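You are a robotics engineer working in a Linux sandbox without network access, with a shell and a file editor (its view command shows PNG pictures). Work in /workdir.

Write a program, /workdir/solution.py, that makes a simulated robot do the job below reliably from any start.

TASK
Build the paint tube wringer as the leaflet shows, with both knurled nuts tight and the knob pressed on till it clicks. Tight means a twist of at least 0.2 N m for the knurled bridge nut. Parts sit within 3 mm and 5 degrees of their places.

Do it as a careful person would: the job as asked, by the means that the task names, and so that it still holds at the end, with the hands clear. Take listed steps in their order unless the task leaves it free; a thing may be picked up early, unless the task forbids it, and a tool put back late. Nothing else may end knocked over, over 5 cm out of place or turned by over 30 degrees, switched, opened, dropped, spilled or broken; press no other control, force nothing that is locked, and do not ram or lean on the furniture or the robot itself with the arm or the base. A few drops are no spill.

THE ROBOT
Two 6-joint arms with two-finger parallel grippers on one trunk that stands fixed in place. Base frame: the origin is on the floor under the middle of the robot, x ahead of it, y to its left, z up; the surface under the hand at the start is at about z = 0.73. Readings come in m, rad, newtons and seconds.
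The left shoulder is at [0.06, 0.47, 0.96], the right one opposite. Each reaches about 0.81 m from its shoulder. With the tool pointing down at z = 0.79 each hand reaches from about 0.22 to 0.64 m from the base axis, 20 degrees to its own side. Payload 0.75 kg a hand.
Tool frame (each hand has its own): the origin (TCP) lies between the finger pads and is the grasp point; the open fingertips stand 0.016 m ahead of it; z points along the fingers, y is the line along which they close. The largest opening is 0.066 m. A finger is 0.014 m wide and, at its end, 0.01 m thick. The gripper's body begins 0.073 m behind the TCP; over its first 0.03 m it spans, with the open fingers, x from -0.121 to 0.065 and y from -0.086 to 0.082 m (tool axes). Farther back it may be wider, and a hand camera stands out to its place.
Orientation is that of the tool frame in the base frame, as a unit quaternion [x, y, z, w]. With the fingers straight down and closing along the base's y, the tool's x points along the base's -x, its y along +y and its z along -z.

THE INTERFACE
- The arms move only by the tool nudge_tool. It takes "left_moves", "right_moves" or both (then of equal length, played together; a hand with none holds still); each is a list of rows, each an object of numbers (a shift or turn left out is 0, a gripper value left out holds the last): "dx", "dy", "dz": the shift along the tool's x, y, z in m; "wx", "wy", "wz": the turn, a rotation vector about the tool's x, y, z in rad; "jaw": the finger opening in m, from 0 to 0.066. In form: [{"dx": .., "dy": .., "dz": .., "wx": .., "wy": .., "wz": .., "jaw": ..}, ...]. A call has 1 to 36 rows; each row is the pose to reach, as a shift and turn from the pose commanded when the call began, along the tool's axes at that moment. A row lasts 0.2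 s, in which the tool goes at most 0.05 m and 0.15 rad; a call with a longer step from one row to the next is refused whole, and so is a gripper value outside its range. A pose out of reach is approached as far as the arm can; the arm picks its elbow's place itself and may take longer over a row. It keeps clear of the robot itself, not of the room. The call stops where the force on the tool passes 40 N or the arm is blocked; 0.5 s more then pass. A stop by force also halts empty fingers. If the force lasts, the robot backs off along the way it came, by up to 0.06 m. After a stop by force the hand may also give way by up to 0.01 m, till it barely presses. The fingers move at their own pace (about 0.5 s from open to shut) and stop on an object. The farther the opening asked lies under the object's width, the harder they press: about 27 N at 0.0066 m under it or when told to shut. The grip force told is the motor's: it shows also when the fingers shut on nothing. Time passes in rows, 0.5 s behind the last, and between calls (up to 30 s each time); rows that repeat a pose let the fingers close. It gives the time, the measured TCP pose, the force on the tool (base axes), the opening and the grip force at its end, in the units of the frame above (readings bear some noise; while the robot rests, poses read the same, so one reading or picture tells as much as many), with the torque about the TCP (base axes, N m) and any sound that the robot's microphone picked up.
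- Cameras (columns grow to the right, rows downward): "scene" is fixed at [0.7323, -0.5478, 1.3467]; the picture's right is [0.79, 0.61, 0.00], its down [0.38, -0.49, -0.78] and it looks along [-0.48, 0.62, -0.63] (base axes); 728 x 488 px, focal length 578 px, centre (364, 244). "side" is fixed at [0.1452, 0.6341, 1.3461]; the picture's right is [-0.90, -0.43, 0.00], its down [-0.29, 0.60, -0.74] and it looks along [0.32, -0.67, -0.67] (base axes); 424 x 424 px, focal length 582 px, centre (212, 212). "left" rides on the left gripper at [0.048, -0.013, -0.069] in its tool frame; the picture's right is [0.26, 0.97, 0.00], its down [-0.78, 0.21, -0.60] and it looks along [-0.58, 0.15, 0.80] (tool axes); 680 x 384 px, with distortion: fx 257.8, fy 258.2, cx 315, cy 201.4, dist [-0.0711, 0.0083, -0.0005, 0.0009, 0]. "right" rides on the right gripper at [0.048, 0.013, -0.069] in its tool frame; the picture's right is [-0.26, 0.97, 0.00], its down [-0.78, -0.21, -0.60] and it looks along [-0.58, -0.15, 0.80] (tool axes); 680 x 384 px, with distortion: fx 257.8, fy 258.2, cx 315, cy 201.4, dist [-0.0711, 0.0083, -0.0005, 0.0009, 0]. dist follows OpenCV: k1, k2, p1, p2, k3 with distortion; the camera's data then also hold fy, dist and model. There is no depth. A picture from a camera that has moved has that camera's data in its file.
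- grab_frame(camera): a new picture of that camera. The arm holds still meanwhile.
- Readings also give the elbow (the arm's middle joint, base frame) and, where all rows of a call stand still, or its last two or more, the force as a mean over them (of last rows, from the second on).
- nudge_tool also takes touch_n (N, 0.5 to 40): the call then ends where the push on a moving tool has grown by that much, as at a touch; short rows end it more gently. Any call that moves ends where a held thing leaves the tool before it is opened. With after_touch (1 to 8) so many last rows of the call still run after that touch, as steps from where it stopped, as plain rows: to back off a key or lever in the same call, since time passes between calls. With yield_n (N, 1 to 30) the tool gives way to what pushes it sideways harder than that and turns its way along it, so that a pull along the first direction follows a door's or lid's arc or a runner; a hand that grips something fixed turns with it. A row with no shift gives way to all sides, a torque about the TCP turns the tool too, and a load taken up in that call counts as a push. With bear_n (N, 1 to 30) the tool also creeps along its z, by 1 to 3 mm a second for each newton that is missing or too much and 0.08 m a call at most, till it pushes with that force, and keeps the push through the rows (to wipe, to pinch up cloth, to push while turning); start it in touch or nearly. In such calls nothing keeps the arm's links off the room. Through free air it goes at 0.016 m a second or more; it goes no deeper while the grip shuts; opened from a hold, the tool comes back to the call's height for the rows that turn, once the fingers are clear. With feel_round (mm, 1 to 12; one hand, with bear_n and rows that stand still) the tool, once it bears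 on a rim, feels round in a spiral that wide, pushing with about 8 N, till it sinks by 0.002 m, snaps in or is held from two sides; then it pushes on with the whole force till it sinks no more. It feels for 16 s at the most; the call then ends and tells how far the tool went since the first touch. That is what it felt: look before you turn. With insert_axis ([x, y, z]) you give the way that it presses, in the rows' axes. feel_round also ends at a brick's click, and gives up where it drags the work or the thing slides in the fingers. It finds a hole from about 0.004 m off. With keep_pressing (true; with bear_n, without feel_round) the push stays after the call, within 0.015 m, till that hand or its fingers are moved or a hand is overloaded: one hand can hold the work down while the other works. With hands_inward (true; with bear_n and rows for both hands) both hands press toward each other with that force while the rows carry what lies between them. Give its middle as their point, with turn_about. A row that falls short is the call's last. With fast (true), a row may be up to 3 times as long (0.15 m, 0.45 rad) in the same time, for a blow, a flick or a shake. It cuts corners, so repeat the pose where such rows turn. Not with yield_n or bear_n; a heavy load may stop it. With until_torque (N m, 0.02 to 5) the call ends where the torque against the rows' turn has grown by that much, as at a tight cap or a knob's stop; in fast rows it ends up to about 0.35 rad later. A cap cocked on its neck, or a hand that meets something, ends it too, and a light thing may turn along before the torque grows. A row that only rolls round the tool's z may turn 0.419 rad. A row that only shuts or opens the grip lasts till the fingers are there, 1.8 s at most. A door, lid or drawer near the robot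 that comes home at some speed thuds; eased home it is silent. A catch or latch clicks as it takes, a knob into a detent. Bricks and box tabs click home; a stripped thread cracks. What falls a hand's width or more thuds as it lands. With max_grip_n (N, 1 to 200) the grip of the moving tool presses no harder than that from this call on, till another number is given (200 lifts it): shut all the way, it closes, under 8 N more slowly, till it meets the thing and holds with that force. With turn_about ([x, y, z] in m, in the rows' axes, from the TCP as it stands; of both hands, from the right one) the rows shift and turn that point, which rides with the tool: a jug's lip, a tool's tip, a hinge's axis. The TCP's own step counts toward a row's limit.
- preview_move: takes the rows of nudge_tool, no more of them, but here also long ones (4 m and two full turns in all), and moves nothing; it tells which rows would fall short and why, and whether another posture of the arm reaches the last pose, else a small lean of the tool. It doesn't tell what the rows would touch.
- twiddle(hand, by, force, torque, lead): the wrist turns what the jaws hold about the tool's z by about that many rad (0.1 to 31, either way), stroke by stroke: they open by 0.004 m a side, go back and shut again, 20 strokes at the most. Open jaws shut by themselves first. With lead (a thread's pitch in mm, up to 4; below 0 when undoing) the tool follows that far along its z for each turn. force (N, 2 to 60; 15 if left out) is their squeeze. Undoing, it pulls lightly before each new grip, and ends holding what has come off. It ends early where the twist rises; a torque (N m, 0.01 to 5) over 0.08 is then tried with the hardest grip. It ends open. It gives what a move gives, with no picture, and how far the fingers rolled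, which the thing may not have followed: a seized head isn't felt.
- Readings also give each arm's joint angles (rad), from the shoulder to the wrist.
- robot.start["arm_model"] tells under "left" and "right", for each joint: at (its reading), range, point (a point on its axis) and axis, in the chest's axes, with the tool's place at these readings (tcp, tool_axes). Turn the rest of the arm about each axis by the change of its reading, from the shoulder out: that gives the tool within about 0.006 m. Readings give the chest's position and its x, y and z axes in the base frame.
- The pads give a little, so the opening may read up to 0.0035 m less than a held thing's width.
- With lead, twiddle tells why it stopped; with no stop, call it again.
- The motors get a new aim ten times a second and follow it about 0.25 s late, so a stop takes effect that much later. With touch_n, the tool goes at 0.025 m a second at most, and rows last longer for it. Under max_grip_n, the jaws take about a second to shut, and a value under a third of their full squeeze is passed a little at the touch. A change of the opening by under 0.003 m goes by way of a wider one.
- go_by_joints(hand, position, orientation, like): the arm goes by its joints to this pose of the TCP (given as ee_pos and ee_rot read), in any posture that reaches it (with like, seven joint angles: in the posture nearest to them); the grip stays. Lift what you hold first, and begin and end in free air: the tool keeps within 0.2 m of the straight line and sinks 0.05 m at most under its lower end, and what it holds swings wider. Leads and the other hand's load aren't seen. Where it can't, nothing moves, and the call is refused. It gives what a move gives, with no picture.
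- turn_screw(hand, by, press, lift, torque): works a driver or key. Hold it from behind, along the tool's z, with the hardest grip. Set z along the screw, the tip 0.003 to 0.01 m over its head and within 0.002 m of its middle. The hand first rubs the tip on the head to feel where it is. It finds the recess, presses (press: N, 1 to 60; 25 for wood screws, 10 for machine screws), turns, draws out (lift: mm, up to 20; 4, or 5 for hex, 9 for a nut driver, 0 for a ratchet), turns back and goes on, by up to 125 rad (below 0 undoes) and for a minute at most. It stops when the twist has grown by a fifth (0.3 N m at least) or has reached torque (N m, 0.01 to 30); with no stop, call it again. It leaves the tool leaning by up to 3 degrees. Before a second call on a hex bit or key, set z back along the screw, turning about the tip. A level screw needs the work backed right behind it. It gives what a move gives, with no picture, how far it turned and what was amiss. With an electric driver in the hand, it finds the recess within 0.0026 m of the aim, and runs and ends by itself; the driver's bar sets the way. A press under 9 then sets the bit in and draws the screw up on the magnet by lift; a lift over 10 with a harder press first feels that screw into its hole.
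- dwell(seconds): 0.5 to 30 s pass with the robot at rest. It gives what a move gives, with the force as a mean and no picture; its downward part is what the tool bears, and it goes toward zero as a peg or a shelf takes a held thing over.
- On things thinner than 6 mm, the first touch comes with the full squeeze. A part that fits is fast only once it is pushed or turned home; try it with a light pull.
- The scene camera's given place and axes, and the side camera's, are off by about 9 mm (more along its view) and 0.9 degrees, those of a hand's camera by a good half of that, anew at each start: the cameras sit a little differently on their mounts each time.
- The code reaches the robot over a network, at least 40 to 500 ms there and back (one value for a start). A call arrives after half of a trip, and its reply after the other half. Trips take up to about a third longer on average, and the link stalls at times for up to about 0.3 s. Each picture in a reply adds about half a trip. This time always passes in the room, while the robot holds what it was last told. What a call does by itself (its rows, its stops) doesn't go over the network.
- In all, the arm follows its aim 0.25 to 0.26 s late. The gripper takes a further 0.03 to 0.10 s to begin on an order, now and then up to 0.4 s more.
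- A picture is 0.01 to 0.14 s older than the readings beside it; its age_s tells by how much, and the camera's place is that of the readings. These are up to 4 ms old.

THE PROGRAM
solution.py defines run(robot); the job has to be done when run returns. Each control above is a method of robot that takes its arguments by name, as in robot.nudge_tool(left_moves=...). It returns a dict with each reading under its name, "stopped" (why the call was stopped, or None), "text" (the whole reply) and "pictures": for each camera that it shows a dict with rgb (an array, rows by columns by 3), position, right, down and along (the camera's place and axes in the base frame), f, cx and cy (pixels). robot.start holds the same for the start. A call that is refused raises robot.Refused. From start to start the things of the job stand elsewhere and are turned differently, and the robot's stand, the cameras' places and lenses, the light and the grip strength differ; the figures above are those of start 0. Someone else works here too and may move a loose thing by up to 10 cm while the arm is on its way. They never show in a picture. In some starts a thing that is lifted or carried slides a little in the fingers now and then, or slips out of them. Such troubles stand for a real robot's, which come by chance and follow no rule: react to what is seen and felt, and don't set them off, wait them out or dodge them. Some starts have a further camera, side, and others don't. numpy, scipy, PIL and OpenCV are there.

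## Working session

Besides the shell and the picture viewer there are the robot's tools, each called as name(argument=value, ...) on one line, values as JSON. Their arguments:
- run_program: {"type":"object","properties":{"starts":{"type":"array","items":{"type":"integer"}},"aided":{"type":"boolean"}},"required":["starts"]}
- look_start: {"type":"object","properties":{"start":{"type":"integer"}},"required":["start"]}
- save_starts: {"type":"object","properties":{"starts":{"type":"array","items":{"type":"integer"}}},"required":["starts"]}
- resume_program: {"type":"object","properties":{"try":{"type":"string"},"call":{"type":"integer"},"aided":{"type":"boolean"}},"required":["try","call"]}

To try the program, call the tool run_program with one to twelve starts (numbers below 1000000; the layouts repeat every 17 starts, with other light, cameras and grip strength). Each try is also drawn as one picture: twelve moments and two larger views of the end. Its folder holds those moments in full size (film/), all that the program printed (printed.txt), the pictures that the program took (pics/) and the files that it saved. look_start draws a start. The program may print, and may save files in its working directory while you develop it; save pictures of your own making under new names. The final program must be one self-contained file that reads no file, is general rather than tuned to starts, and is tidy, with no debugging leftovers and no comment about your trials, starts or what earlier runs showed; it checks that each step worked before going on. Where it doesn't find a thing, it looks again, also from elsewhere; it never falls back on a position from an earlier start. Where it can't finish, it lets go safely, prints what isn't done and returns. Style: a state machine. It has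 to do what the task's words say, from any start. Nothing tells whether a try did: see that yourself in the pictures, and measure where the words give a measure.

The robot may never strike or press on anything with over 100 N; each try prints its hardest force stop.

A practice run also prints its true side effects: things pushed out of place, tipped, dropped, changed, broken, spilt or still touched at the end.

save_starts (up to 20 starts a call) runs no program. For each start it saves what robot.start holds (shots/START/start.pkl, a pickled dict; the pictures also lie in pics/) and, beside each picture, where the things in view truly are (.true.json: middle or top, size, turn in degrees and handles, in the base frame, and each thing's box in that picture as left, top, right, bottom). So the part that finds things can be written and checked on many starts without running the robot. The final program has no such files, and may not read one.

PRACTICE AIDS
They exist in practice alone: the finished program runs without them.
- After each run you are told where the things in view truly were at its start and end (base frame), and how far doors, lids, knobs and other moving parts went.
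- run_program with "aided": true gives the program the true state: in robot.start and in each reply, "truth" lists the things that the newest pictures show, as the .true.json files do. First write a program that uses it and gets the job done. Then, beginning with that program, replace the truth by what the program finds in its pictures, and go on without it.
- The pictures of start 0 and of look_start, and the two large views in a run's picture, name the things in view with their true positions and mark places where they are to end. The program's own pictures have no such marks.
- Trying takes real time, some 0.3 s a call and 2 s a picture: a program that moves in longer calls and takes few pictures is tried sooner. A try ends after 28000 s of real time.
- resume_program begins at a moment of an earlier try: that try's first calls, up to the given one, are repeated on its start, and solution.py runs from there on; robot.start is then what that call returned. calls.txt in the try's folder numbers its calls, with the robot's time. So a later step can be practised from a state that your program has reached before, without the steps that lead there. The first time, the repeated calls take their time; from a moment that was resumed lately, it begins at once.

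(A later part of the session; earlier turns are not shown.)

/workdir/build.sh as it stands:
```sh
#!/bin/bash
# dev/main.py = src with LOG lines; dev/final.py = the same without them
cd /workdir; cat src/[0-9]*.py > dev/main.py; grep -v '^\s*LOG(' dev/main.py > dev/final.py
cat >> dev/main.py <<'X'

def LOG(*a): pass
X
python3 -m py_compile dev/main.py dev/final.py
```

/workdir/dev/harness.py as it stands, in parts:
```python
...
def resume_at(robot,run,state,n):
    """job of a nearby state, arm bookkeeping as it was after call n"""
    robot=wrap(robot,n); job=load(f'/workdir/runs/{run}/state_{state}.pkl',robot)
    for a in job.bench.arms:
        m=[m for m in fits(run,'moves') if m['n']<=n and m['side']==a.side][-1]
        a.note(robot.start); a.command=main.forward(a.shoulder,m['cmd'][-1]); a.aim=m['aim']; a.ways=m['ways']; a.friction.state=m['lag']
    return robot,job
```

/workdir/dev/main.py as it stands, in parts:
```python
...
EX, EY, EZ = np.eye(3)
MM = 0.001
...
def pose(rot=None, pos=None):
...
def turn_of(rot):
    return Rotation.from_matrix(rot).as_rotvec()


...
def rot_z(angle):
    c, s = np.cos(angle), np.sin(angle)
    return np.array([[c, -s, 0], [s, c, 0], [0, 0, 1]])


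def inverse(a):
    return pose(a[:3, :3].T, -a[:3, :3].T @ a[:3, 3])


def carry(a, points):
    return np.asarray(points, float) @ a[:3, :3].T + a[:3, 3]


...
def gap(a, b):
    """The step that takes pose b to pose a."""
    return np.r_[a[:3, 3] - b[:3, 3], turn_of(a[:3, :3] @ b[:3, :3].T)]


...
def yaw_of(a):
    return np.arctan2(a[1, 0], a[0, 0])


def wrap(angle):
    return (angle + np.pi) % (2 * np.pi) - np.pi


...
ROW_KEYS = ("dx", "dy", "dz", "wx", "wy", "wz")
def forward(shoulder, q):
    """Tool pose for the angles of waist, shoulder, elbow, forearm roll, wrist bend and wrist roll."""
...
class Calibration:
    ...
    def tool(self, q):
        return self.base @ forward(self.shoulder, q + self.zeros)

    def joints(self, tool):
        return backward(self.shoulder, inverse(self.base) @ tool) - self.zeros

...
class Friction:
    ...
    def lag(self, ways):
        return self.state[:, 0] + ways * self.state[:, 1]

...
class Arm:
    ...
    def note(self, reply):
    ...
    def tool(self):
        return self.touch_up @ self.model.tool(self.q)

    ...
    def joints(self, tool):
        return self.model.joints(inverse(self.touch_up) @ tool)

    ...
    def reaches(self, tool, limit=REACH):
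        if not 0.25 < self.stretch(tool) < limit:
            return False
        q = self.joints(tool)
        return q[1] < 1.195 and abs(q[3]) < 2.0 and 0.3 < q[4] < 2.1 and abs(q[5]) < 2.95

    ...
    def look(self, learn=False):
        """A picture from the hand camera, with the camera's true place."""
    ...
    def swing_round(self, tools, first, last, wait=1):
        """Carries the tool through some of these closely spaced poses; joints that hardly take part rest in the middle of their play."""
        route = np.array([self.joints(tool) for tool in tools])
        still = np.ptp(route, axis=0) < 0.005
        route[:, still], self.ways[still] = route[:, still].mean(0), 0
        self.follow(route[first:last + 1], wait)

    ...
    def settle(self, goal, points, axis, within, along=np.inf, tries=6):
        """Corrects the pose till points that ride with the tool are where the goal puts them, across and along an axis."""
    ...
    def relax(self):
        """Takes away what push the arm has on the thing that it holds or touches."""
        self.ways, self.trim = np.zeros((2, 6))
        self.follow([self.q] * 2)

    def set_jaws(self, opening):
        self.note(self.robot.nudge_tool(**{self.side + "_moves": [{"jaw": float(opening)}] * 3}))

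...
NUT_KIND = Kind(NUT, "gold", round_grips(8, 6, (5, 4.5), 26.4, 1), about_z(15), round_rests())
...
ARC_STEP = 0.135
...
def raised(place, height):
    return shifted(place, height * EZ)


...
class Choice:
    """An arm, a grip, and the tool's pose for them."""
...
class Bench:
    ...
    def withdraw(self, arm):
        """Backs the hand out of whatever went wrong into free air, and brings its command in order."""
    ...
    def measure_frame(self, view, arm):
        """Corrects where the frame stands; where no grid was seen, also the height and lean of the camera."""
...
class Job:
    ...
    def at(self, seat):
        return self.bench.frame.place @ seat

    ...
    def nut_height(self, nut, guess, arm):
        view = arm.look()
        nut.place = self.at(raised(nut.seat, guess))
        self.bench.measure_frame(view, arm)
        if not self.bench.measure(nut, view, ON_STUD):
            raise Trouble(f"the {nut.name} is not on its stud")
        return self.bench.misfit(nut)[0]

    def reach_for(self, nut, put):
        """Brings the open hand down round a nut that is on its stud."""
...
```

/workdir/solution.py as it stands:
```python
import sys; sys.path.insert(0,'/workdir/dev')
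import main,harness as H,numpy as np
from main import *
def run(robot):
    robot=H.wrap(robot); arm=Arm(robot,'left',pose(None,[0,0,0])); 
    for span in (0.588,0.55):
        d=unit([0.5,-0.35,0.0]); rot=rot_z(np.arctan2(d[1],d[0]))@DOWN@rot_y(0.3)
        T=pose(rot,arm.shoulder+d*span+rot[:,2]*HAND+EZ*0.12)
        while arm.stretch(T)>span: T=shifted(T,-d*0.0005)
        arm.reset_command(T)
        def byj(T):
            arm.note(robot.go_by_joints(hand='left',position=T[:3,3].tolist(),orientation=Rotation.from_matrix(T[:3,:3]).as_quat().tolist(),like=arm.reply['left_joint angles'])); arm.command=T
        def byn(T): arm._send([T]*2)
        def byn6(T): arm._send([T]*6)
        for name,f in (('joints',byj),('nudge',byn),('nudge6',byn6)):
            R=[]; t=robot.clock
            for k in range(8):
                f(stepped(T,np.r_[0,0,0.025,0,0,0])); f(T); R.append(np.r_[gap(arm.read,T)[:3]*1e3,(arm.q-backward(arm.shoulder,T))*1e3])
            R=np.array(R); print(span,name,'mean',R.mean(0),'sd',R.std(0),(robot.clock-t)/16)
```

```bash
cd /workdir; sed -n 195,345p runs/031_start11/log.txt | cut -c1-170 | awk 'NR<8 || NR>70' | grep -v settle | head -70; echo; for r in 033_start11 034_start11; do echo $r; wc -l runs/$r/log.txt; cat runs/$r/solution.py | head -50; done
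```

```text
230 load left nut [-0.3 0.1 0.5|-0.2 -2.1 0.0] 0.673 0.0255
230 frame [0.8 -0.0 0.1|-0.0 -0.0 0.4] 0.486
230 threaded [1.97 0.683 5.19] 1.3
231 == state 231 tighten_nut left nut t=440.5
231 arc 15 35
232 stroke 1.89 6 [0.5 -0.8 -0.0|0.4 -0.8 -0.1] 0.0255 [-5.73 3.09 1.88] -0.0625 0.07
364 stroke 1.35 0.428 [-0.3 0.6 0.1|0.0 -0.6 -0.3] 0.0258 [-2.88 1.05 0.09] -0.115 0.04
365 stroke 1.62 0.385 [-0.3 0.3 0.1|0.4 -0.3 -0.5] 0.0258 [-4.07 2.28 0.39] -0.111 0.06
366 stroke 1.89 0.342 [-0.2 0.1 -0.1|0.6 -0.2 -0.1] 0.0258 [-6.54 4.66 2.04] -0.115 0.05
367 frame [-0.2 0.5 0.1|-0.0 0.0 0.6] 0.592
367 measure left nut [-0.1 -0.0 -0.1|-0.0 -0.0 0.0] 0.674
373 stroke 0.27 0.227 [-0.0 0.1 -0.2|0.1 0.1 0.3] 0.0263 [2.26 -3.96 -0.63] -0.0598 0.08
374 stroke 0.54 0.184 [0.1 0.3 -0.1|0.2 0.0 0.1] 0.0263 [1.63 -3.53 -0.8] -0.0477 0.08
375 stroke 0.81 0.141 [-0.0 0.1 -0.5|0.4 -0.1 0.1] 0.0263 [1.64 -3.24 -1.35] -0.0588 0.05
376 stroke 1.08 0.0977 [0.0 0.1 -0.2|0.5 -0.1 -0.0] 0.0263 [2.6 -3.5 -5.69] -0.00871 0.04
377 stroke 1.35 0.0547 [-0.4 0.9 0.1|0.6 -0.2 -0.1] 0.0263 [-2.45 1.5 -0.02] -0.0355 0.08
378 stroke 1.62 0.0117 [-0.5 0.8 -0.0|0.1 -0.5 0.3] 0.0263 [-3.51 1.68 0.26] -0.00449 0.08
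379 stroke 1.89 -0.0312 [-0.3 0.6 0.0|0.3 -0.2 0.2] 0.0263 [-5.49 3.6 1.35] -0.00673 0.1
380 frame [-0.2 0.4 0.1|-0.0 0.0 0.5] 0.59
380 measure left nut [-0.1 -0.1 -0.1|-0.0 0.0 0.0] 0.671
386 stroke 0.27 -0.13 [-0.0 0.2 -0.2|-0.0 -0.0 0.0] 0.0256 [1.41 -3.9 -0.29] -0.0243 0.1
387 stroke 0.54 -0.173 [0.4 0.3 -0.2|-0.1 0.1 0.5] 0.0256 [2.35 -4.59 -0.91] 0.121 0.21
388 stroke 0.81 -0.216 [1.2 -0.4 -0.2|-0.2 0.1 0.4] 0.0256 [2.86 -4.85 -2.05] 0.19 0.22
389 stroke 1.08 -0.259 [0.4 -0.2 0.1|0.4 -0.1 0.1] 0.0262 [2.51 -3.62 -3.16] 0.085 0.13
390 stroke 1.35 -0.302 [-0.2 1.0 -0.2|-0.0 0.4 0.4] 0.0257 [-4.89 2.97 0.8] 0.317 0.23
391 stroke 1.62 -0.345 [0.3 0.2 0.1|0.1 -0.0 0.0] 0.0259 [-4.33 2.43 1.75] 0.164 0.2
392 stroke 1.89 -0.388 [0.4 -0.5 0.2|0.4 0.3 0.6] 0.0263 [-5.52 2.6 1.11] 0.255 0.33
393 frame [-0.1 -0.0 0.1|-0.0 0.0 -0.1] 0.598
393 measure left nut [-0.1 -0.0 -0.1|-0.1 -0.0 -0.0] 0.666
399 stroke 0.27 -0.191 [1.1 0.2 0.0|-0.2 -0.1 0.8] 0.0259 [4.87 -6.09 -1.78] 0.22 0.22
400 stroke 0.54 -0.233 [1.8 -0.2 -0.0|-0.3 -0.3 0.5] 0.0263 [4.12 -5.32 -1.94] 0.0856 0.17
401 stroke 0.81 -0.276 [1.1 -0.3 -0.1|0.1 0.2 0.6] 0.0254 [2.61 -4.24 -1.95] 0.08 0.23
402 stroke 1.08 -0.319 [0.5 -0.3 0.1|0.3 -0.1 0.2] 0.0262 [2.9 -3.98 -2.3] 0.0396 0.13
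403 stroke 1.35 -0.362 [-0.8 1.5 -0.1|0.4 0.2 0.6] 0.0258 [-4.4 2.69 0.91] 0.186 0.25
404 stroke 1.62 -0.405 [-0.3 1.4 -0.1|0.0 -0.1 0.2] 0.0263 [-3.9 2.46 1.42] 0.13 0.24
405 stroke 1.89 -0.448 [-0.2 0.9 -0.1|0.1 0.1 0.7] 0.0258 [-4.67 2.39 1.5] 0.261 0.23
406 frame [0.1 0.3 0.1|-0.0 0.0 0.2] 0.607
406 measure left nut [-0.1 -0.0 -0.1|-0.1 -0.0 0.0] 0.669
413 stroke 0.27 -0.136 [-0.0 0.3 0.3|-0.5 0.0 0.4] 0.0255 [4.51 -6.46 -2.06] 0.177 0.25
414 stroke 0.54 -0.179 [1.3 -0.2 0.3|-0.2 0.1 0.4] 0.0261 [3.82 -5.29 -1.73] 0.132 0.22
415 stroke 0.81 -0.222 [0.4 0.1 0.2|-0.1 -0.1 0.3] 0.0255 [3.67 -4.95 -1.47] 0.154 0.24
416 stroke 1.08 -0.265 [0.9 -0.5 0.7|0.0 0.0 0.2] 0.0264 [4.35 -5.2 -2.2] 0.0501 0.16
417 stroke 1.35 -0.308 [-0.5 1.7 0.4|0.2 0.2 0.3] 0.0259 [-4.21 2.71 0.44] 0.117 0.21
418 stroke 1.62 -0.351 [-0.2 1.8 0.5|0.1 -0.2 0.4] 0.0262 [-3.6 1.92 0.75] 0.164 0.23
419 stroke 1.89 -0.394 [0.5 1.0 0.6|0.1 0.1 0.6] 0.0261 [-5.07 2.6 1.22] 0.242 0.33
420 frame [0.2 0.2 0.1|-0.0 0.0 0.2] 0.596
420 measure left nut [-0.1 -0.1 -0.1|-0.0 0.0 -0.0] 0.667
426 stroke 0.27 -0.176 [1.1 0.1 -0.1|-0.2 0.0 0.5] 0.0257 [4.19 -5.73 -1.92] 0.138 0.23
427 stroke 0.54 -0.219 [1.1 -0.1 0.2|-0.3 -0.2 0.6] 0.0265 [4.09 -5.15 -2.15] 0.208 0.26
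428 stroke 0.81 -0.262 [0.7 -0.1 0.2|0.1 -0.0 0.2] 0.0257 [3.15 -4.41 -2.14] 0.0914 0.24
429 stroke 1.08 -0.305 [1.1 -0.5 0.6|0.0 0.1 0.2] 0.026 [2.41 -3.56 -2.51] 0.042 0.14
430 stroke 1.35 -0.348 [0.0 1.0 0.4|0.2 0.3 0.2] 0.0256 [-5.14 3.3 1.73] 0.087 0.21
431 stroke 1.62 -0.391 [0.0 1.8 0.2|0.1 -0.1 0.3] 0.0263 [-4.15 2.66 0.78] 0.19 0.25
432 stroke 1.89 -0.434 [0.4 0.4 0.3|0.3 0.2 0.4] 0.0259 [-5.22 2.86 1.86] 0.211 0.24
433 frame [0.0 0.0 0.1|-0.0 0.0 -0.0] 0.59
433 measure left nut [-0.0 -0.1 -0.2|-0.0 0.0 -0.0] 0.668
439 stroke 0.27 -0.223 [1.3 0.3 -0.1|-0.0 0.0 0.5] 0.0257 [3.84 -5.67 -2.37] 0.107 0.18
440 stroke 0.54 -0.266 [0.8 0.3 0.1|-0.0 -0.1 0.5] 0.0261 [3.6 -5.33 -2.27] 0.169 0.24
441 stroke 0.81 -0.309 [1.3 -0.2 0.1|-0.0 -0.3 0.5] 0.0257 [3.27 -4.32 -1.72] 0.0897 0.17
442 stroke 1.08 -0.352 [1.3 -0.8 0.5|0.1 -0.1 0.4] 0.0265 [4.06 -4.86 -1.93] 0.089 0.2
443 stroke 1.35 -0.395 [-0.3 1.4 0.4|0.2 0.0 0.3] 0.0258 [-4.44 2.52 1.7] 0.149 0.25
444 stroke 1.62 -0.438 [-0.2 0.9 0.3|0.2 -0.2 0.4] 0.0265 [-3.76 1.97 1.04] 0.203 0.27
445 stroke 1.89 -0.481 [-0.1 0.7 0.3|0.3 0.0 0.7] 0.0258 [-4.52 2.77 1.28] 0.148 0.21
446 frame [0.2 0.4 0.1|-0.0 0.0 0.6] 0.595
446 measure left nut [-0.1 -0.0 -0.0|-0.1 -0.0 0.0] 0.655
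455 TROUBLE the hand cannot get round the left nut
455 == state 455 recover left nut t=805.0
486 Traceback (most recent call last):
  File "/workdir/dev/go.py", line 7, in drive
    state=job.step(state)

033_start11
78 runs/033_start11/log.txt
import sys; sys.path.insert(0,'/workdir/dev')
import e_tq
def run(robot): e_tq.run(robot,'031_start11',455)
034_start11
77 runs/034_start11/log.txt
import sys; sys.path.insert(0,'/workdir/dev')
import e_tq
def run(robot): e_tq.run(robot)
```

```bash
cd /workdir; for r in 035_start5 035_start16 035_start8 035_start3 036_start3; do echo $r; grep -E "tq |raw|twiddle|leans" runs/$r/log.txt | cut -c1-150 | awk '{ $7="";  print}' | sed 's/\[[^]]*|[^]]*\]//' | tail -60 | head -60; done | head -150
```

```text
035_start5
293 leans 5 0 35 17 
311 tq run 0.24 26.3 0.21   (129.0, [-90.0])
035_start16
035_start8
035_start3
036_start3
```

```bash
cd /workdir; for r in 033_start11 034_start11; do echo $r; cut -c1-140 runs/$r/log.txt | grep -v -E "settle|frame \[|measure" | sed 's/\[[^]]*|[^]]*\]//' | head -64; done; cat runs/034_start11/printed.txt | tail -5
```

```text
033_start11
471 == state 471 gripped t=823.8
472 [{'name': 'knurled bridge nut', 'centre': [0.528, 0.024, 0.828], 'size': [0.027, 0.027, 0.014], 'yaw': -169.0, 'tilt': 0, 'foot_top_z': 
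474 tq 0.06 -168 0.0266 0.25 [1.73 -3.79 0.35] [[-169.0], [-87.0]]
475 tq 0.12 -171 0.0266 0.21 [3.55 -5.39 0.09] 
476 tq 0.18 -175 0.0259 0.12 [4.82 -6.57 -1.2] 
477 tq 0.24 -178 0.026 0.07 [5.61 -6.96 -1.24] 
479 tq 0.3 178 0.0257 0.21 [4.23 -5.91 -1.08] [[-169.0], [-87.0]]
480 tq 0.36 175 0.0257 0.36 [3.52 -5.03 -1.18] 
481 tq 0.42 172 0.0258 0.26 [4.19 -5.83 -1.46] 
482 tq 0.48 169 0.0261 0.23 [4.73 -6.18 -2.35] 
484 tq 0.54 165 0.0263 0.26 [3.58 -5.43 -1.71] [[-170.0], [-87.0]]
485 tq 0.6 161 0.0263 0.26 [4.01 -5.14 -1.76] 
486 tq 0.66 158 0.0263 0.18 [3.45 -5.08 -1.59] 
487 tq 0.72 154 0.0262 0.13 [3.73 -4.35 -1.61] 
489 tq 0.78 150 0.0261 0.06 [3.73 -4.87 -1.36] [[-170.0], [-87.0]]
490 tq 0.84 147 0.0257 0.16 [3.83 -5.07 -1.82] 
491 tq 0.9 144 0.0257 0.23 [3.77 -4.81 -1.21] 
492 tq 0.96 141 0.026 0.23 [3.7 -4.76 -1.47] 
494 tq 1.02 137 0.0264 0.26 [2.67 -3.46 -2.94] [[-171.0], [-87.0]]
495 tq 1.08 133 0.0264 0.24 [-2.4 1.34 0.92] 
496 tq 1.14 130 0.0264 0.18 [-4.23 2.86 2.06] 
497 tq 1.2 126 0.0264 0.09 [-2.86 2.31 1.82] 
499 tq 1.14 129 0.0264 -0.19 [3.71 -2.65 -1.56] [[-171.0], [-87.0]]
500 tq 1.08 133 0.0264 -0.15 [4.55 -3.9 -2.32] 
502 tq 1.02 136 0.0262 -0.11 [4.5 -3.73 -2.74] [[-171.0], [-87.0]]
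503 tq 0.96 139 0.0259 -0.04 [-2.63 2.74 1.49] 
505 tq 0.9 143 0.0258 -0.15 [-1.98 2.71 1.74] [[-170.0], [-87.0]]
506 tq 0.84 146 0.0259 -0.17 [-1.96 3.19 0.94] 
508 tq 0.78 149 0.0259 -0.19 [-2.21 3.02 1.25] [[-170.0], [-87.0]]
509 tq 0.72 153 0.026 -0.16 [-2.3 3.86 0.84] 
511 tq 0.66 156 0.0263 -0.15 [-3.25 4.12 2.18] [[-169.0], [-87.0]]
512 tq 0.6 160 0.026 -0.18 [-2.56 3.7 1.83] 
514 tq 0.54 163 0.026 -0.14 [-2.42 3.28 1.05] [[-169.0], [-87.0]]
515 tq 0.48 167 0.0265 -0.11 [-2.54 3.6 1.39] 
517 tq 0.42 171 0.0258 -0.06 [-2.71 3.85 2.28] [[-169.0], [-87.0]]
518 tq 0.36 174 0.0257 -0.14 [-2.58 3.41 1.92] 
520 tq 0.3 177 0.0256 -0.18 [-2.54 4.05 1.22] [[-169.0], [-87.0]]
521 tq 0.24 -180 0.026 -0.33 [-3.34 5.16 1.14] 
523 tq 0.18 -176 0.0261 -0.2 [-2.86 4.79 0.68] [[-168.0], [-87.0]]
524 tq 0.12 -173 0.0261 -0.21 [-2.66 4.42 1.12] 
526 tq 0.06 -169 0.0266 -0.17 [-3.51 5.44 1.59] [[-167.0], [-87.0]]
527 tq -1.11e-15 -166 0.0266 -0.16 [-3.69 5.01 1.08] 
529 tq 0.06 -168 0.0266 0.22 [4.82 -7.57 -1.49] [[-167.0], [-87.0]]
530 tq 0.12 -171 0.0266 0.17 [4.04 -5.96 -1.43] 
532 tq 0.18 -175 0.0261 0.17 [3.97 -6.3 -1.76] [[-167.0], [-87.0]]
533 tq 0.24 -178 0.0257 0.12 [4.17 -5.7 -1.56] 
535 tq 0.3 178 0.0258 0.25 [3.71 -6.38 -2.68] [[-167.0], [-87.0]]
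536 tq 0.36 175 0.0259 0.28 [4.13 -5.97 -2.91] 
538 tq 0.42 172 0.026 0.29 [4.34 -6.64 -2.64] [[-168.0], [-87.0]]
539 tq 0.48 169 0.0263 0.31 [3.68 -5.63 -2.65] 
541 tq 0.54 165 0.0264 0.25 [2.64 -4.92 -1.69] [[-168.0], [-87.0]]
542 tq 0.6 161 0.0264 0.22 [3.43 -5.18 -2.56] 
544 tq 0.66 157 0.0262 0.12 [3.33 -4.22 -2.35] [[-168.0], [-87.0]]
545 tq 0.72 154 0.0261 0.06 [4.72 -5.51 -2.65] 
547 tq 0.78 151 0.0257 0.08 [4.95 -5.65 -3.1] [[-168.0], [-87.0]]
548 tq 0.84 148 0.0255 0.21 [3.15 -4.72 -2.78] 
550 tq 0.9 144 0.0258 0.24 [3.45 -4.64 -2.76] [[-169.0], [-87.0]]
551 tq 0.96 141 0.0259 0.24 [4.18 -5.2 -2.76] 
553 tq 1.02 137 0.0261 0.24 [4.28 -5.27 -3.17] [[-169.0], [-87.0]]
554 tq 1.08 133 0.0264 0.15 [-1.1 -0.03 1.36] 
556 tq 1.14 130 0.0264 0.15 [-1.27 1.3 0.68] [[-169.0], [-87.0]]
557 tq 1.2 126 0.0264 0.09 [-3.86 3.44 2.23] 
559 tq 1.26 123 0.0263 0.06 [-3.33 2.73 1.81] [[-169.0], [-87.0]]
560 tq 1.32 119 0.0258 0.09 [-4.03 3.38 2.08] 
034_start11
388 start [-112.0, -88.0]
390 tq 0.06 -170 0.0263 0.07 [1.89 -3.71 0.47] 18.8 [-116.0, -88.0]
392 tq 0.12 -173 0.0262 0.07 [2.4 -4.43 -0.11] 19.1 [-119.0, -88.0]
394 tq 0.18 -176 0.0263 0.12 [0.87 -2.89 0.28] 18.8 [-123.0, -88.0]
396 tq 0.24 -180 0.0263 0.11 [2.19 -4.22 -0.57] 18.4 [-126.0, -88.0]
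398 tq 0.3 177 0.0263 0.1 [1.85 -3.93 -0.56] 18.5 [-130.0, -88.0]
400 tq 0.36 173 0.0263 0.11 [2.24 -4.25 -0.84] 18.9 [-134.0, -88.0]
402 tq 0.42 170 0.0263 0.09 [2.5 -3.88 -1.39] 18.9 [-137.0, -88.0]
404 tq 0.48 167 0.0263 0.11 [2.04 -4.1 -1.1] 18.4 [-140.0, -88.0]
406 tq 0.54 163 0.0263 0.12 [4.47 -5.45 -2.59] 19.3 [-144.0, -88.0]
408 tq 0.6 160 0.0263 0.1 [2.39 -3.93 -1.31] 19.1 [-146.0, -88.0]
410 tq 0.66 157 0.0263 0.13 [3.5 -4.61 -2.11] 19.1 [-149.0, -88.0]
412 tq 0.72 153 0.0267 0.15 [3.7 -4.7 -2.4] 19.5 [-150.0, -88.0]
414 tq 0.78 150 0.0267 0.11 [3.66 -4.64 -2] 19.5 [-150.0, -88.0]
416 tq 0.84 146 0.0267 0.11 [3.49 -4.49 -2.12] 19.1 [-150.0, -88.0]
418 tq 0.9 143 0.0265 0.09 [4.25 -5.26 -2.55] 18.6 [-150.0, -88.0]
420 tq 0.96 139 0.0262 0.04 [4 -4.99 -2.51] 18.1 [-150.0, -88.0]
422 tq 1.02 136 0.0259 0.08 [5.27 -5.56 -3.23] 17.8 [-150.0, -88.0]
424 tq 1.08 132 0.0259 0.09 [-1.01 -0.05 0.61] 17.5 [-152.0, -88.0]
426 tq 1.14 129 0.0263 0.16 [-2.3 1.47 -0.11] 17.8 [-153.0, -88.0]
428 tq 1.2 126 0.0264 0.13 [-3.97 2.5 0.36] 18.2 [-154.0, -88.0]
430 tq 1.26 122 0.0265 0.2 [-4.1 2.55 0.02] 18.8 [-154.0, -88.0]
432 tq 1.32 119 0.0266 0.13 [-3.23 1.93 0.16] 19.3 [-154.0, -88.0]
434 tq 1.38 115 0.0267 0.11 [-4.27 2.93 0.47] 19.3 [-154.0, -88.0]
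436 tq 1.44 111 0.0267 0.13 [-3.12 2.07 0.64] 19.1 [-155.0, -88.0]
438 tq 1.5 108 0.0264 0.08 [-3.96 3.31 0.78] 18.7 [-155.0, -88.0]
440 tq 1.56 104 0.0259 -0.01 [-4.16 3.04 1.03] 18.6 [-155.0, -88.0]
442 tq 1.62 101 0.0259 0.14 [-4.34 2.87 1.4] 17.7 [-155.0, -88.0]
444 tq 1.68 98 0.0259 0.24 [-4.87 2.92 0.72] 17.7 [-155.0, -88.0]
446 tq 1.74 94.9 0.026 0.25 [-4.05 2.64 0.69] 18.5 [-156.0, -88.0]
448 tq 1.8 91.4 0.026 0.17 [-4.6 2.56 0.91] 18.3 [-156.0, -88.0]
456 limit 20
458 tq 0.945 139 0.0264 0.06 [4.15 -4.92 -2.19] 20.3 [-156.0, -88.0]
460 tq 1.76 93.9 0.0263 0.18 [-4.81 3.09 1.56] 18.6 [-157.0, -88.0]
468 limit 20
470 tq 0.945 140 0.0266 0.07 [3.76 -4.95 -1.91] 20.5 [-158.0, -88.0]
472 tq 1.76 93.5 0.0263 0.22 [-4.07 2.04 1.28] 19.5 [-158.0, -88.0]
480 limit 20
482 tq 0.945 140 0.0264 0.05 [4.08 -5.19 -1.82] 20 [-158.0, -88.0]
484 tq 1.76 93.7 0.0257 0.19 [-4.2 1.75 1.13] 18.2 [-159.0, -88.0]
492 limit 27
494 tq 0.945 140 0.0263 0.14 [3.9 -5.3 -1.63] 26.5 [-160.0, -88.0]
496 tq 1.76 93.9 0.0258 0.22 [-3.88 2.15 0.51] 24 [-160.0, -88.0]
504 limit 27
506 tq 0.945 139 0.0265 0.18 [3.6 -4.82 -2.05] 24.8 [-160.0, -89.0]
508 tq 1.76 93.3 0.0258 0.22 [-3.87 1.91 0.34] 23.9 [-161.0, -89.0]
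516 limit 27
518 tq 0.945 139 0.0263 0.05 [4.13 -5.58 -2.74] 25 [-161.0, -89.0]
520 tq 1.76 93 0.0259 0.18 [-4.8 2.82 1.28] 23.2 [-162.0, -89.0]
528 limit 200
530 tq 0.945 139 0.0261 0.21 [3.95 -5.31 -2.63] 33 [-165.0, -89.0]
532 tq 1.76 92.3 0.0258 0.15 [-3.42 2.07 0.43] 33 [-165.0, -89.0]
540 limit 200
542 tq 0.945 138 0.0262 0.16 [4.07 -5.77 -2.89] 33 [-165.0, -89.0]
544 tq 1.76 92.2 0.0258 0.16 [-4.83 2.78 1.25] 33.4 [-165.0, -89.0]
552 limit 200
554 tq 0.945 139 0.0263 0.21 [5.4 -6.61 -3.27] 32.8 [-166.0, -89.0]
556 tq 1.76 92 0.0256 0.18 [-3.95 1.32 0.87] 33.1 [-166.0, -89.0]
```

```bash
cd /workdir; for r in runs/*; do [ -f $r/replies.txt ] && echo $r $(grep -o "gripper_force: [0-9.]*" $r/replies.txt | awk '{if($2>m)m=$2}END{print m}'); done | tr '\n' ';'; echo; grep -n "== state" runs/031_start5/log.txt runs/035_start5/log.txt runs/035_start16/log.txt runs/035_start8/log.txt runs/031_start3/log.txt| cut -c1-100; grep -c TROUBLE runs/03[15]_*/log.txt; tail -12 runs/035_start5/log.txt | cut -c1-150
```

```text
runs/006_start13 0.2;runs/006_start3 0.2;runs/007_start3 23.4;runs/008_start3 0.2;runs/009_start3 18.2;runs/010_start3 23.2;runs/011_start3 23.4;runs/012_start3 23.3;runs/013_start3 23.8;runs/014_start13 0.2;runs/015_start13 0.2;runs/016_start13 0.2;runs/017_start13 0.2;runs/018_start3 18.5;runs/019_start19 0.3;runs/019_start22 0.2;runs/019_start24 0.2;runs/019_start26 0.2;runs/019_start27 0.2;runs/019_start29 0.2;runs/020_start3 16.2;runs/021_start5 27.7;runs/022_start5 27.7;runs/023_start5 27.2;runs/024_start5 27.4;runs/025_start5 27.4;runs/026_start5 27.6;runs/027_start11 33.5;runs/027_start5 28.0;runs/028_start11 0.2;runs/029_start11 33.8;runs/030_start11 33.6;runs/031_start11 33.9;runs/031_start3 23.9;runs/031_start5 27.7;runs/032_start3 18.0;runs/033_start11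 33.9;runs/034_start11 33.6;runs/035_start13 33.8;runs/035_start16 33.8;runs/035_start3 23.8;runs/035_start4 23.6;runs/035_start5 27.6;runs/035_start8 32.7;runs/036_start3 0.2;
runs/031_start5/log.txt:27:70 == state 70 lower_in steel roller t=181.2
runs/031_start5/log.txt:86:117 == state 117 lower_in brass roller t=274.0
runs/031_start5/log.txt:134:156 == state 156 recover brass roller t=327.9
runs/035_start5/log.txt:27:70 == state 70 lower_in steel roller t=181.2
runs/035_start5/log.txt:90:119 == state 119 lower_in brass roller t=275.9
runs/035_start5/log.txt:137:157 == state 157 lower_in bridge t=327.4
runs/035_start5/log.txt:177:189 == state 189 start_nut left nut t=370.9
runs/035_start5/log.txt:208:218 == state 218 tighten_nut left nut t=416.0
runs/035_start5/log.txt:252:321 == state 321 recover left nut t=645.6
runs/035_start16/log.txt:15:70 == state 70 lower_in steel roller t=202.5
runs/035_start16/log.txt:81:122 == state 122 lower_in brass roller t=306.1
runs/035_start16/log.txt:137:168 == state 168 lower_in bridge t=379.6
runs/035_start16/log.txt:200:239 == state 239 start_nut left nut t=516.1
runs/035_start16/log.txt:262:294 == state 294 tighten_nut left nut t=635.0
runs/035_start16/log.txt:295:367 == state 367 recover left nut t=849.1
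runs/035_start8/log.txt:16:70 == state 70 lower_in steel roller t=177.7
runs/035_start8/log.txt:75:115 == state 115 lower_in brass roller t=259.1
runs/035_start8/log.txt:117:146 == state 146 recover brass roller t=302.0
runs/031_start3/log.txt:15:70 == state 70 lower_in steel roller t=189.8
runs/031_start3/log.txt:73:113 == state 113 lower_in brass roller t=276.0
runs/031_start3/log.txt:120:153 == state 153 lower_in bridge t=335.9
runs/031_start3/log.txt:168:208 == state 208 start_nut left nut t=433.7
runs/031_start3/log.txt:211:255 == state 255 tighten_nut left nut t=533.4
runs/031_start3/log.txt:276:358 == state 358 recover left nut t=796.1
runs/031_start11/log.txt:1
runs/031_start3/log.txt:1
runs/031_start5/log.txt:1
runs/035_start13/log.txt:12
runs/035_start16/log.txt:1
runs/035_start3/log.txt:1
runs/035_start4/log.txt:12
runs/035_start5/log.txt:1
runs/035_start8/log.txt:1
  File "/workdir/dev/main.py", line 1063, in top
    return sorted(found, key=lambda item: -item[1])
  File "/workdir/dev/main.py", line 1065, in <genexpr>
    tries = top(rate(kind, start, views[:3], others, spread, (12, 8, 5)) for start in starts)
                ~~~~^^^^^^^^^^^^^^^^^^^^^^^^^^^^^^^^^^^^^^^^^^^^^^^^^^^^
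  File "/workdir/dev/main.py", line 1054, in rate
    return place, score * np.sqrt(cover(kind, place, views, others)) - 30 * sunk
                                  ~~~~~^^^^^^^^^^^^^^^^^^^^^^^^^^^^
  File "/workdir/dev/main.py", line 1008, in cover
    seen = np.concatenate(seen)
ValueError: need at least one array to concatenate
```

```bash
cd /workdir; cat > dev/e_tq2.py <<'X'
import sys; sys.path.insert(0,'/workdir/dev')
import main,harness as H,numpy as np,traceback
from main import *
def run(robot):
    robot,job=H.resume_at(robot,'031_start11',231,385)
    b,nut,put=job.bench,job.part,job.turner; arm=put.arm; L=main.LOG; side=arm.side
    job.nut_height(nut,0,arm)
    lean=lambda p:np.degrees(np.arccos(-p.grip.tool[2,2]))
    def ang():
        robot.grab_frame(camera=side)
        t=[t for t in robot.truth if 'nut' in t['name'] and t['centre'][2]>0.8]
        return (t[0]['yaw'] if t else None),[t['yaw'] for t in robot.truth if 'frame' in t['name']]
    def limit(n): arm.note(robot.nudge_tool(**{side+'_moves':[{'jaw':0.04}]*3},max_grip_n=n))
    def grip(p,angle):
        arm.relax(); arm.set_jaws(p.grip.opening); b.measure_frame(arm.look(),arm)
        level=raised(job.at(nut.seat),1.5*MM)
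        here=angle+wrap(yaw_of(inverse(level)@arm.tool@inverse(p.grip.tool))-angle)
        tools=[level@pose(rot_z(a))@p.grip.tool for a in np.linspace(here,angle,int(abs(angle-here)/ARC_STEP)+2)]
        arm.swing_round(tools,0,len(tools)-1)
        arm.settle(tools[-1],carry(inverse(p.grip.tool),[NUT_KIND.centre]),EZ,0.7*MM,1.8*MM)
        arm.set_jaws(0); arm.set_jaws(0); arm.relax()
    def sweep(a1,step,tag,wait=2):
        axis=job.at(nut.seat); start=inverse(axis)@arm.tool; o=arm.opening
        A=np.arange(0,a1+step/2,step); T=[axis@pose(rot_z(-a))@start for a in A]
        arm.swing_round(T,0,len(A)-1,wait=wait)
        L('tq',tag,a1,o*1e3,arm.opening*1e3,arm.torque[2],arm.reply[side+'_gripper_force'],gap(arm.tool,T[-1]),ang())
    def quick(a1,n,tag):
        axis=job.at(nut.seat); start=inverse(axis)@arm.tool; o=arm.opening
        T=[axis@pose(rot_z(-a))@start for a in np.linspace(0,a1,n+1)]
        R=np.array([arm.joints(t) for t in T]); ways=np.sign(R[-1]-R[0])*(np.ptp(R,axis=0)>0.005)
        C=[forward(arm.shoulder,q+arm.friction.lag(ways)) for q in R[1:]]; C+=C[-1:]*2
        rows=[dict(zip(ROW_KEYS,np.r_[p[:3,3],turn_of(p[:3,:3])].tolist())) for p in [inverse(arm.command)@c for c in C]]
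        r=arm.note(robot.nudge_tool(**{side+'_moves':rows},fast=True)); arm.command=C[-1]; arm.aim=R[-1]; arm.ways=ways
        L('tq',tag,a1,o*1e3,arm.opening*1e3,arm.torque[2],r['stopped'],gap(arm.tool,T[-1]),ang())
    mid=lambda p:p.arc[len(p.arc)//2]
    def undo(p,target=-128):
        limit(200)
        for k in range(5):
            a=ang()[0]; need=wrap(np.radians(target-a))
            if need<0.12: break
            grip(p,mid(p)-0.3)
            if need>0.55: quick(-0.8,2,'undo fast')
            else: sweep(-max(need,0.2),-0.1,'undo')
        limit(24)
    try:
        limit(24)
        for k in range(6):
            grip(put,mid(put)+0.35); sweep(0.7 if ang()[0]<-125 or k>1 else 0.35,0.135,'normal')
        undo(put)
        for k in range(5): grip(put,mid(put)+0.4); quick(0.8,2,'fast')
        undo(put)
        for k in range(5): grip(put,mid(put)+0.3); sweep(0.6,0.006,'slow')
        undo(put)
        puts=[]
        for g in NUT_KIND.fine_grips:
            A=[a for a in put.arc if arm.reaches(raised(job.at(nut.seat),0.004)@pose(rot_z(a))@g.tool,0.585)]
            if len(A)>5 and g.tool[2,2]<-0.75: c=Choice(0,arm,g,job.at(nut.seat)@pose(rot_z(A[0]))@g.tool); c.arc=np.array(A); puts.append(c)
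        up=min(puts,key=lean); L('least lean',lean(up),len(up.arc))
        nut.place=job.at(nut.seat); arm.relax(); b.withdraw(arm); job.reach_for(nut,up)
        for k in range(5): grip(up,mid(up)+0.35); sweep(0.7,0.135,'normal up')
        for k in range(3): grip(up,mid(up)+0.35); quick(0.7,2,'fast up')
    except Exception: L(traceback.format_exc()); print('FAILED')
X
printf "import sys; sys.path.insert(0,'/workdir/dev')\nimport e_tq2\ndef run(robot): e_tq2.run(robot)\n" > solution.py; ./build.sh; sed -n 380,388p runs/031_start11/calls.txt | cut -c1-150; cd dev; python3 -c "import e_tq2"
```

```text
380 701.3 s grab_frame
381 702.5 s nudge_tool
382 703.8 s nudge_tool
383 707.4 s nudge_tool
384 708.8 s nudge_tool
385 709.8 s nudge_tool
386 711.1 s nudge_tool
387 712.5 s nudge_tool
388 713.9 s nudge_tool
```

resume_program(try="runs/031_start11", call=385, aided=true)

```text
start 11: the program ran to its end; ended at 713 s after 5 calls; force stops 0; side effects: none; picture: runs/037_start11/film.png
truly, at the start (base frame, m): steel drive roller middle [0.43, 0.143, 0.753], turned 0.0 degrees; brass roller middle [0.53, 0.155, 0.753], turned 0.0 degrees; black bridge middle [0.509, -0.171, 0.746], turned 122.0 degrees; knurled bridge nut middle [0.599, -0.097, 0.745], turned 52.0 degrees; knurled bridge nut middle [0.347, -0.053, 0.745], turned 133.0 degrees; cream knob middle [0.597, -0.182, 0.749], turned -157.0 degrees; wringer frame middle [0.493, -0.02, 0.784], turned -90.0 degrees; wringer work mat middle [0.49, -0.02, 0.743], turned -90.0 degrees
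truly, at the end (base frame, m): steel drive roller middle [0.512, -0.029, 0.776], turned 2.0 degrees; brass roller middle [0.512, -0.018, 0.797], turned 2.0 degrees; black bridge middle [0.519, -0.018, 0.812], turned -88.0 degrees; knurled bridge nut middle [0.599, -0.098, 0.745], turned 52.0 degrees; knurled bridge nut middle [0.528, 0.023, 0.828], turned -112.0 degrees; cream knob middle [0.597, -0.183, 0.749], turned -157.0 degrees; wringer frame middle [0.495, -0.019, 0.784], turned -88.0 degrees; wringer work mat middle [0.491, -0.021, 0.743], turned -90.0 degrees; wringer leaflet middle [0.799, -0.039, 0.863], turned -85.0 degrees
FAILED
```

```bash
cd /workdir; cat runs/037_start11/log.txt | tail -20; cat runs/037_start11/replies.txt | cut -c1-300
```

```text
386 frame [-2.0 2.8 0.1|-0.0 -0.0 -2.5] 0.425
386 measure left nut [-0.2 0.5 0.7|-0.1 -0.0 -0.0] 0.379
390 frame [-0.0 0.4 -0.1|0.0 0.0 -0.6] 0.387
390 Traceback (most recent call last):
  File "/workdir/dev/e_tq2.py", line 48, in run
    grip(put,mid(put)+0.35); sweep(0.7 if ang()[0]<-125 or k>1 else 0.35,0.135,'normal')
    ~~~~^^^^^^^^^^^^^^^^^^^
  File "/workdir/dev/e_tq2.py", line 15, in grip
    arm.relax(); arm.set_jaws(p.grip.opening); b.measure_frame(arm.look(),arm)
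                                               ~~~~~~~~~~~~~~~^^^^^^^^^^^^^^^^
  File "/workdir/dev/main.py", line 1500, in measure_frame
    raise Trouble("the frame is not where it was")
main.Trouble: the frame is not where it was

386 grab_frame {'camera': 'left'} taken
387 nudge_tool {'left_moves': 3, 'max_grip_n': 24} clock: 711.0 | left_ee_pos: [0.5207, 0.014, 0.8431] | left_contact_force: [0.0, -0.3, 0.6] | left_mean force: [-0.88, 1.39, -0.4] | left_ft_torque: [-0.01, 0.02, 0.07] | left_gripper_width: 0.0403 | left_gripper_force: 0.1 | left_joint angles: [0.94
388 nudge_tool {'left_moves': 2} clock: 712.0 | left_ee_pos: [0.5208, 0.0135, 0.8461] | left_contact_force: [-2.8, 4.1, -0.5] | left_ft_torque: [0.03, 0.01, -0.02] | left_gripper_width: 0.0403 | left_gripper_force: 0.1 | left_joint angles: [0.946, 1.089, 0.0, 0.609, -0.604, 1.218, 1.342] | left join
389 nudge_tool {'left_moves': 3} clock: 713.2 | left_ee_pos: [0.5209, 0.0134, 0.8462] | left_contact_force: [-3.0, 4.0, 0.2] | left_mean force: [-3.33, 4.32, 0.24] | left_ft_torque: [0.01, 0.04, 0.0] | left_gripper_width: 0.0403 | left_gripper_force: 0.1 | left_joint angles: [0.946, 1.089, 0.0, 0.60
390 grab_frame {'camera': 'left'} taken
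```

```bash
cd /workdir; sed -i "s/H.resume_at(robot,'031_start11',231,385)/H.resume_at(robot,'031_start11',455,385)/" dev/e_tq2.py; grep -n "frame" runs/034_start11/log.txt | head -3
```

```text
1:384 frame [0.5 -0.3 0.2|-0.0 -0.0 -1.0] 0.508
33:451 frame [-0.6 -0.6 0.1|-0.0 0.0 -0.2] 0.567
38:463 frame [0.1 -0.3 0.0|-0.0 0.0 0.2] 0.595
```

resume_program(try="runs/031_start11", call=385, aided=true)

```text
start 11: the program ran to its end; ended at 1165 s after 346 calls; force stops 0; side effects: wr nut1 is still touched; picture: runs/038_start11/film.png
truly, at the start (base frame, m): steel drive roller middle [0.43, 0.143, 0.753], turned 0.0 degrees; brass roller middle [0.53, 0.155, 0.753], turned 0.0 degrees; black bridge middle [0.509, -0.171, 0.746], turned 122.0 degrees; knurled bridge nut middle [0.599, -0.097, 0.745], turned 52.0 degrees; knurled bridge nut middle [0.347, -0.053, 0.745], turned 133.0 degrees; cream knob middle [0.597, -0.182, 0.749], turned -157.0 degrees; wringer frame middle [0.493, -0.02, 0.784], turned -90.0 degrees; wringer work mat middle [0.49, -0.02, 0.743], turned -90.0 degrees
truly, at the end (base frame, m): steel drive roller middle [0.511, -0.02, 0.776], turned 7.0 degrees; brass roller middle [0.51, -0.009, 0.797], turned 7.0 degrees; black bridge middle [0.517, -0.008, 0.812], turned -83.0 degrees; knurled bridge nut middle [0.599, -0.098, 0.745], turned 52.0 degrees; knurled bridge nut middle [0.522, 0.032, 0.828], turned -154.0 degrees; cream knob middle [0.597, -0.183, 0.749], turned -157.0 degrees; wringer frame middle [0.493, -0.012, 0.784], turned -83.0 degrees; wringer work mat middle [0.491, -0.021, 0.743], turned -90.0 degrees; wringer leaflet middle [0.799, -0.039, 0.863], turned -85.0 degrees
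```

```bash
cd /workdir; r=$(ls -d runs/* | tail -1); grep -v -E "settle|measure" $r/log.txt | grep -v -E "^[0-9]+ frame" | cut -c1-150; grep " frame" $r/log.txt | head -3
```

```text
400 tq normal 0.35 26.5 26.5 0.05 20.1 [0.0 -0.2 -0.1|0.2 -0.1 -0.3] (-135.0, [-88.0])
411 tq normal 0.7 26.3 26.4 0.16 21.5 [-0.3 1.6 -0.4|0.1 -0.0 0.4] (-155.0, [-88.0])
425 tq normal 0.7 25.9 26.2 0.16 19.1 [-0.7 0.6 -0.5|0.2 0.2 0.1] (-159.0, [-88.0])
437 tq normal 0.7 25.9 26.3 0.18 19.4 [-0.4 1.4 0.3|0.1 0.1 0.2] (-159.0, [-88.0])
448 tq normal 0.7 25.7 26.1 0.2 18.9 [-1.1 2.1 -0.3|0.2 0.2 0.3] (-159.0, [-88.0])
460 tq normal 0.7 26 26.4 0.16 18.4 [0.1 0.3 0.3|0.2 -0.2 -0.1] (-159.0, [-88.0])
473 tq undo -0.541 25.5 25.8 -0.02 33.4 [0.3 0.5 -0.1|-0.0 0.3 0.3] (-136.0, [-88.0])
485 tq undo -0.2 26 26 -0.05 33.2 [-0.1 0.2 -0.1|-0.5 -0.0 0.4] (-124.0, [-88.0])
498 tq fast 0.8 26.2 26.6 0.07 None [-1.8 4.2 1.2|0.2 0.2 0.3] (-154.0, [-86.0])
513 tq fast 0.8 26 26.7 0.09 None [-1.4 2.0 2.5|0.6 -0.6 -0.0] (-155.0, [-86.0])
522 tq fast 0.8 26.3 26.8 0.13 None [-1.2 3.2 2.1|0.7 -0.2 0.0] (-155.0, [-85.0])
531 tq fast 0.8 26.1 26.7 0.06 None [-1.6 3.0 1.5|0.4 -0.4 -0.1] (-155.0, [-85.0])
540 tq fast 0.8 26.2 26.7 0.1 None [-1.3 2.8 1.5|0.6 -0.6 0.3] (-155.0, [-84.0])
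553 tq undo -0.471 25.8 25.8 -0.05 32.9 [0.8 -0.5 0.1|0.1 -0.1 -0.3] (-131.0, [-84.0])
566 tq slow 0.6 26.3 26.4 0.05 19.7 [0.2 0.5 -0.1|0.2 -0.1 0.2] (-147.0, [-84.0])
578 tq slow 0.6 26.4 26.1 0.13 21.2 [0.1 0.3 0.2|0.4 -0.2 0.3] (-152.0, [-84.0])
590 tq slow 0.6 25.8 26.1 0.13 19.8 [0.2 0.3 0.3|0.3 0.1 -0.1] (-155.0, [-84.0])
601 tq slow 0.6 25.8 25.8 0.14 19.3 [-0.7 0.9 0.5|0.3 -0.2 -0.0] (-157.0, [-84.0])
612 tq slow 0.6 25.8 26.1 0.13 20 [-0.3 0.1 0.4|0.4 -0.1 0.3] (-158.0, [-84.0])
625 tq undo -0.524 25.8 25.8 -0.07 32.8 [-0.1 0.2 0.1|0.0 -0.2 -0.1] (-132.0, [-83.0])
627 least lean 20 9
658 tq normal up 0.7 26.1 26.5 0.16 19.5 [0.0 0.7 -0.2|-0.1 -0.4 0.4] (-153.0, [-83.0])
670 tq normal up 0.7 26.4 26.7 0.15 19.3 [-0.5 0.8 0.5|0.4 -0.2 0.2] (-153.0, [-83.0])
680 tq normal up 0.7 26.1 26.4 0.13 19.3 [-0.9 1.4 0.4|0.2 -0.0 0.2] (-153.0, [-83.0])
691 tq normal up 0.7 26.1 26.5 0.2 19.9 [-0.2 0.7 0.2|0.4 0.1 0.3] (-154.0, [-83.0])
700 tq normal up 0.7 26 26.5 0.18 19.9 [0.3 -0.3 0.2|-0.0 0.0 0.4] (-154.0, [-83.0])
711 tq fast up 0.7 26.3 26.5 0.1 None [-1.6 2.4 0.8|0.3 -0.1 0.3] (-154.0, [-83.0])
720 tq fast up 0.7 26 26.6 0.09 None [-0.8 1.1 1.8|0.0 -0.3 0.3] (-154.0, [-83.0])
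731 tq fast up 0.7 26.1 26.8 0.09 None [-1.1 1.6 1.8|0.1 -0.2 0.1] (-154.0, [-83.0])
386 frame [0.2 -0.1 0.0|-0.0 -0.0 -1.1] 0.488
390 frame [0.4 -0.6 0.0|0.0 0.0 0.3] 0.45
403 frame [-0.6 0.1 -0.0|-0.0 0.0 -0.3] 0.679
```

```bash
cd /workdir; sed -n '/^446 measure/,/^455 ==/p' runs/031_start11/log.txt | cut -c1-120; grep -E "settle" runs/038_start11/log.txt | awk '{print $3,$4,$5,$6}' | tr '\n' ' ' | cut -c1-2500; echo; sed -n '/^294 ==/,/^367 ==/p' runs/035_start16/log.txt | cut -c1-120 | tail -22
```

```text
446 measure left nut [-0.1 -0.0 -0.0|-0.1 -0.0 0.0] 0.655
449   settle [0.65 -0.631 0.999] 0.906
450   settle [-0.95 1.15 0.434] 1.49
451   settle [-0.625 1.09 3.8] 1.25
452   settle [-0.58 0.00658 2.45] 0.58
453   settle [0.856 -1.84 0.701] 2.03
454   settle [-0.619 1.61 -4.04] 1.73
455   settle [-0.831 0.452 -5.75] 0.946
455 TROUBLE the hand cannot get round the left nut
455 == state 455 recover left nut t=805.0
[-1.67 0.452 -2.01] 1.73 [-1.23 0.754 -1.91] 1.44 [-0.262 1.18 0.0899] 1.21 [0.418 0.476 0.986] 0.634 [1.19 -2.17 0.0599] 2.48 [-0.266 -0.371 -1.68] 0.457 [1.61 -2.05 0.463] 2.6 [0.939 -0.8 0.0612] 1.23 [-1.49 1.76 -1.34] 2.31 [-0.856 1.75 -0.945] 1.95 [0.0015 0.295 0.851] 0.295 [2.42 -0.68 1.5] 2.51 [-0.893 -0.0349 -0.835] 0.894 [-0.124 0.36 0.166] 0.38 [0.741 -0.649 0.268] 0.985 [0.352 -0.341 0.172] 0.49 [1.64 -1.21 2.52] 2.03 [1.93 -1.56 2.94] 2.48 [-0.151 -0.154 0.323] 0.216 [-5 -0.106 -4.7] 5 [-2.6 -1.35 -1.61] 2.93 [-0.595 0.234 -1.67] 0.639 [-1.48 -0.453 -1.95] 1.54 [0.000348 1.38 -0.86] 1.38 [0.305 -0.0661 0.0667] 0.312 [1.43 2.52 -0.597] 2.9 [-0.185 1.51 -1.13] 1.52 [0.295 -0.497 -0.436] 0.577 [2.32 -0.79 -0.758] 2.45 [0.275 1.28 -2.34] 1.31 [1 -2.18 1.95] 2.4 [0.185 1.06 -2.74] 1.08 [0.093 0.831 0.648] 0.836 [-0.281 0.442 2.04] 0.523 [0.152 1.12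 -0.127] 1.13 [0.143 0.0739 -0.868] 0.161 [-0.371 -0.259 0.125] 0.453 [-0.379 0.558 -0.436] 0.675 [-1.27 0.351 -0.776] 1.32 [-0.67 -2.7 1.31] 2.78 [0.163 0.0716 -0.884] 0.178 [0.243 0.382 -0.735] 0.452 [-0.846 0.394 -0.143] 0.933 [-0.498 -0.219 0.054] 0.544 [-0.95 1.28 0.493] 1.59 [0.0687 -0.00142 1.49] 0.0687 [-0.478 0.139 0.149] 0.497 [0.232 -0.304 -0.447] 0.382 [-1.79 -0.999 0.206] 2.05 [-0.637 0.617 -0.0588] 0.887 [0.543 -0.33 0.834] 0.635 [0.272 3.23 -7.36] 3.24 [-2.41 -0.4 -0.994] 2.44 [0.671 -1.72 3.73] 1.85 [0.901 -1.51 1.28] 1.76 [1.63 -0.341 0.894] 1.66 [-0.855 1.21 -0.244] 1.48 [-0.241 0.482 1.24] 0.539 [-0.51 -0.669 2.72] 0.841 [-2.15 1.29 -4.25] 2.51 [0.601 0.194 1.19] 0.632 [1.7 -1.12 2.23] 2.04 [1.37 -0.804 2.41] 1.59 [0.323 -0.278 2.03] 0.426 [0.199 -0.461 1.11] 0.502 [-0.439 0.853 -1.34] 0.96 [-0.311 0.431 -1.25] 0.531 [-0.296 -0.0399 -2.34] 0.298 [0.0834 0.698 -2.86] 0.703 [-0.106 0.35 0.224] 0.366 [-0.193 -0.304 0.295] 0.36 [-0.765 -0.373 0.349] 0.851 [-1.63 0.0509 0.171] 1.63 [0.39 -0.345 1.03] 0.521 [-0.0786 -0.164 0.92] 0.182 [0.468 -1.08 0.742] 1.17 [-0.204 -0.937 0.854] 0.959 [-0.592 -0.176 0.658] 0.617 

319 measure left nut [0.1 -0.1 0.2|0.0 0.1 0.0] 0.683
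323   settle [-0.251 -0.145 -1.29] 0.29
328 frame [-0.0 0.0 0.0|0.0 0.0 0.0] 0.604
328 measure left nut [0.1 -0.1 -0.2|0.0 0.0 0.0] 0.682
332   settle [0.326 0.344 -1.23] 0.474
337 frame [-0.0 0.0 0.0|0.0 0.0 0.0] 0.594
337 measure left nut [0.1 -0.1 -0.1|0.0 0.0 -0.0] 0.696
341   settle [-0.5 1.06 -0.809] 1.17
342   settle [2.04 -1.29 -0.612] 2.42
343   settle [-0.907 0.622 -1.19] 1.1
344   settle [0.646 -0.387 -1.36] 0.753
349 frame [-0.0 0.1 0.0|0.0 0.0 0.0] 0.595
349 measure left nut [0.1 -0.1 0.0|0.0 0.1 -0.0] 0.677
353   settle [-0.887 -0.279 -0.775] 0.93
354   settle [0.453 0.391 -0.541] 0.598
359 frame [-0.0 0.0 0.0|0.0 0.0 0.0] 0.591
359 measure left nut [0.1 -0.1 0.3|0.0 0.1 -0.0] 0.663
363   settle [-1.04 -0.674 -1.2] 1.24
364   settle [-0.207 -0.785 -1.09] 0.812
367 !! stopped in row 13 (left hand): the held thing left the tool; the commanded pose is now the measured one
367 TROUBLE stopped in row 13 (left hand): the held thing left the tool; the commanded pose is now the measured one
367 == state 367 recover left nut t=849.1
```

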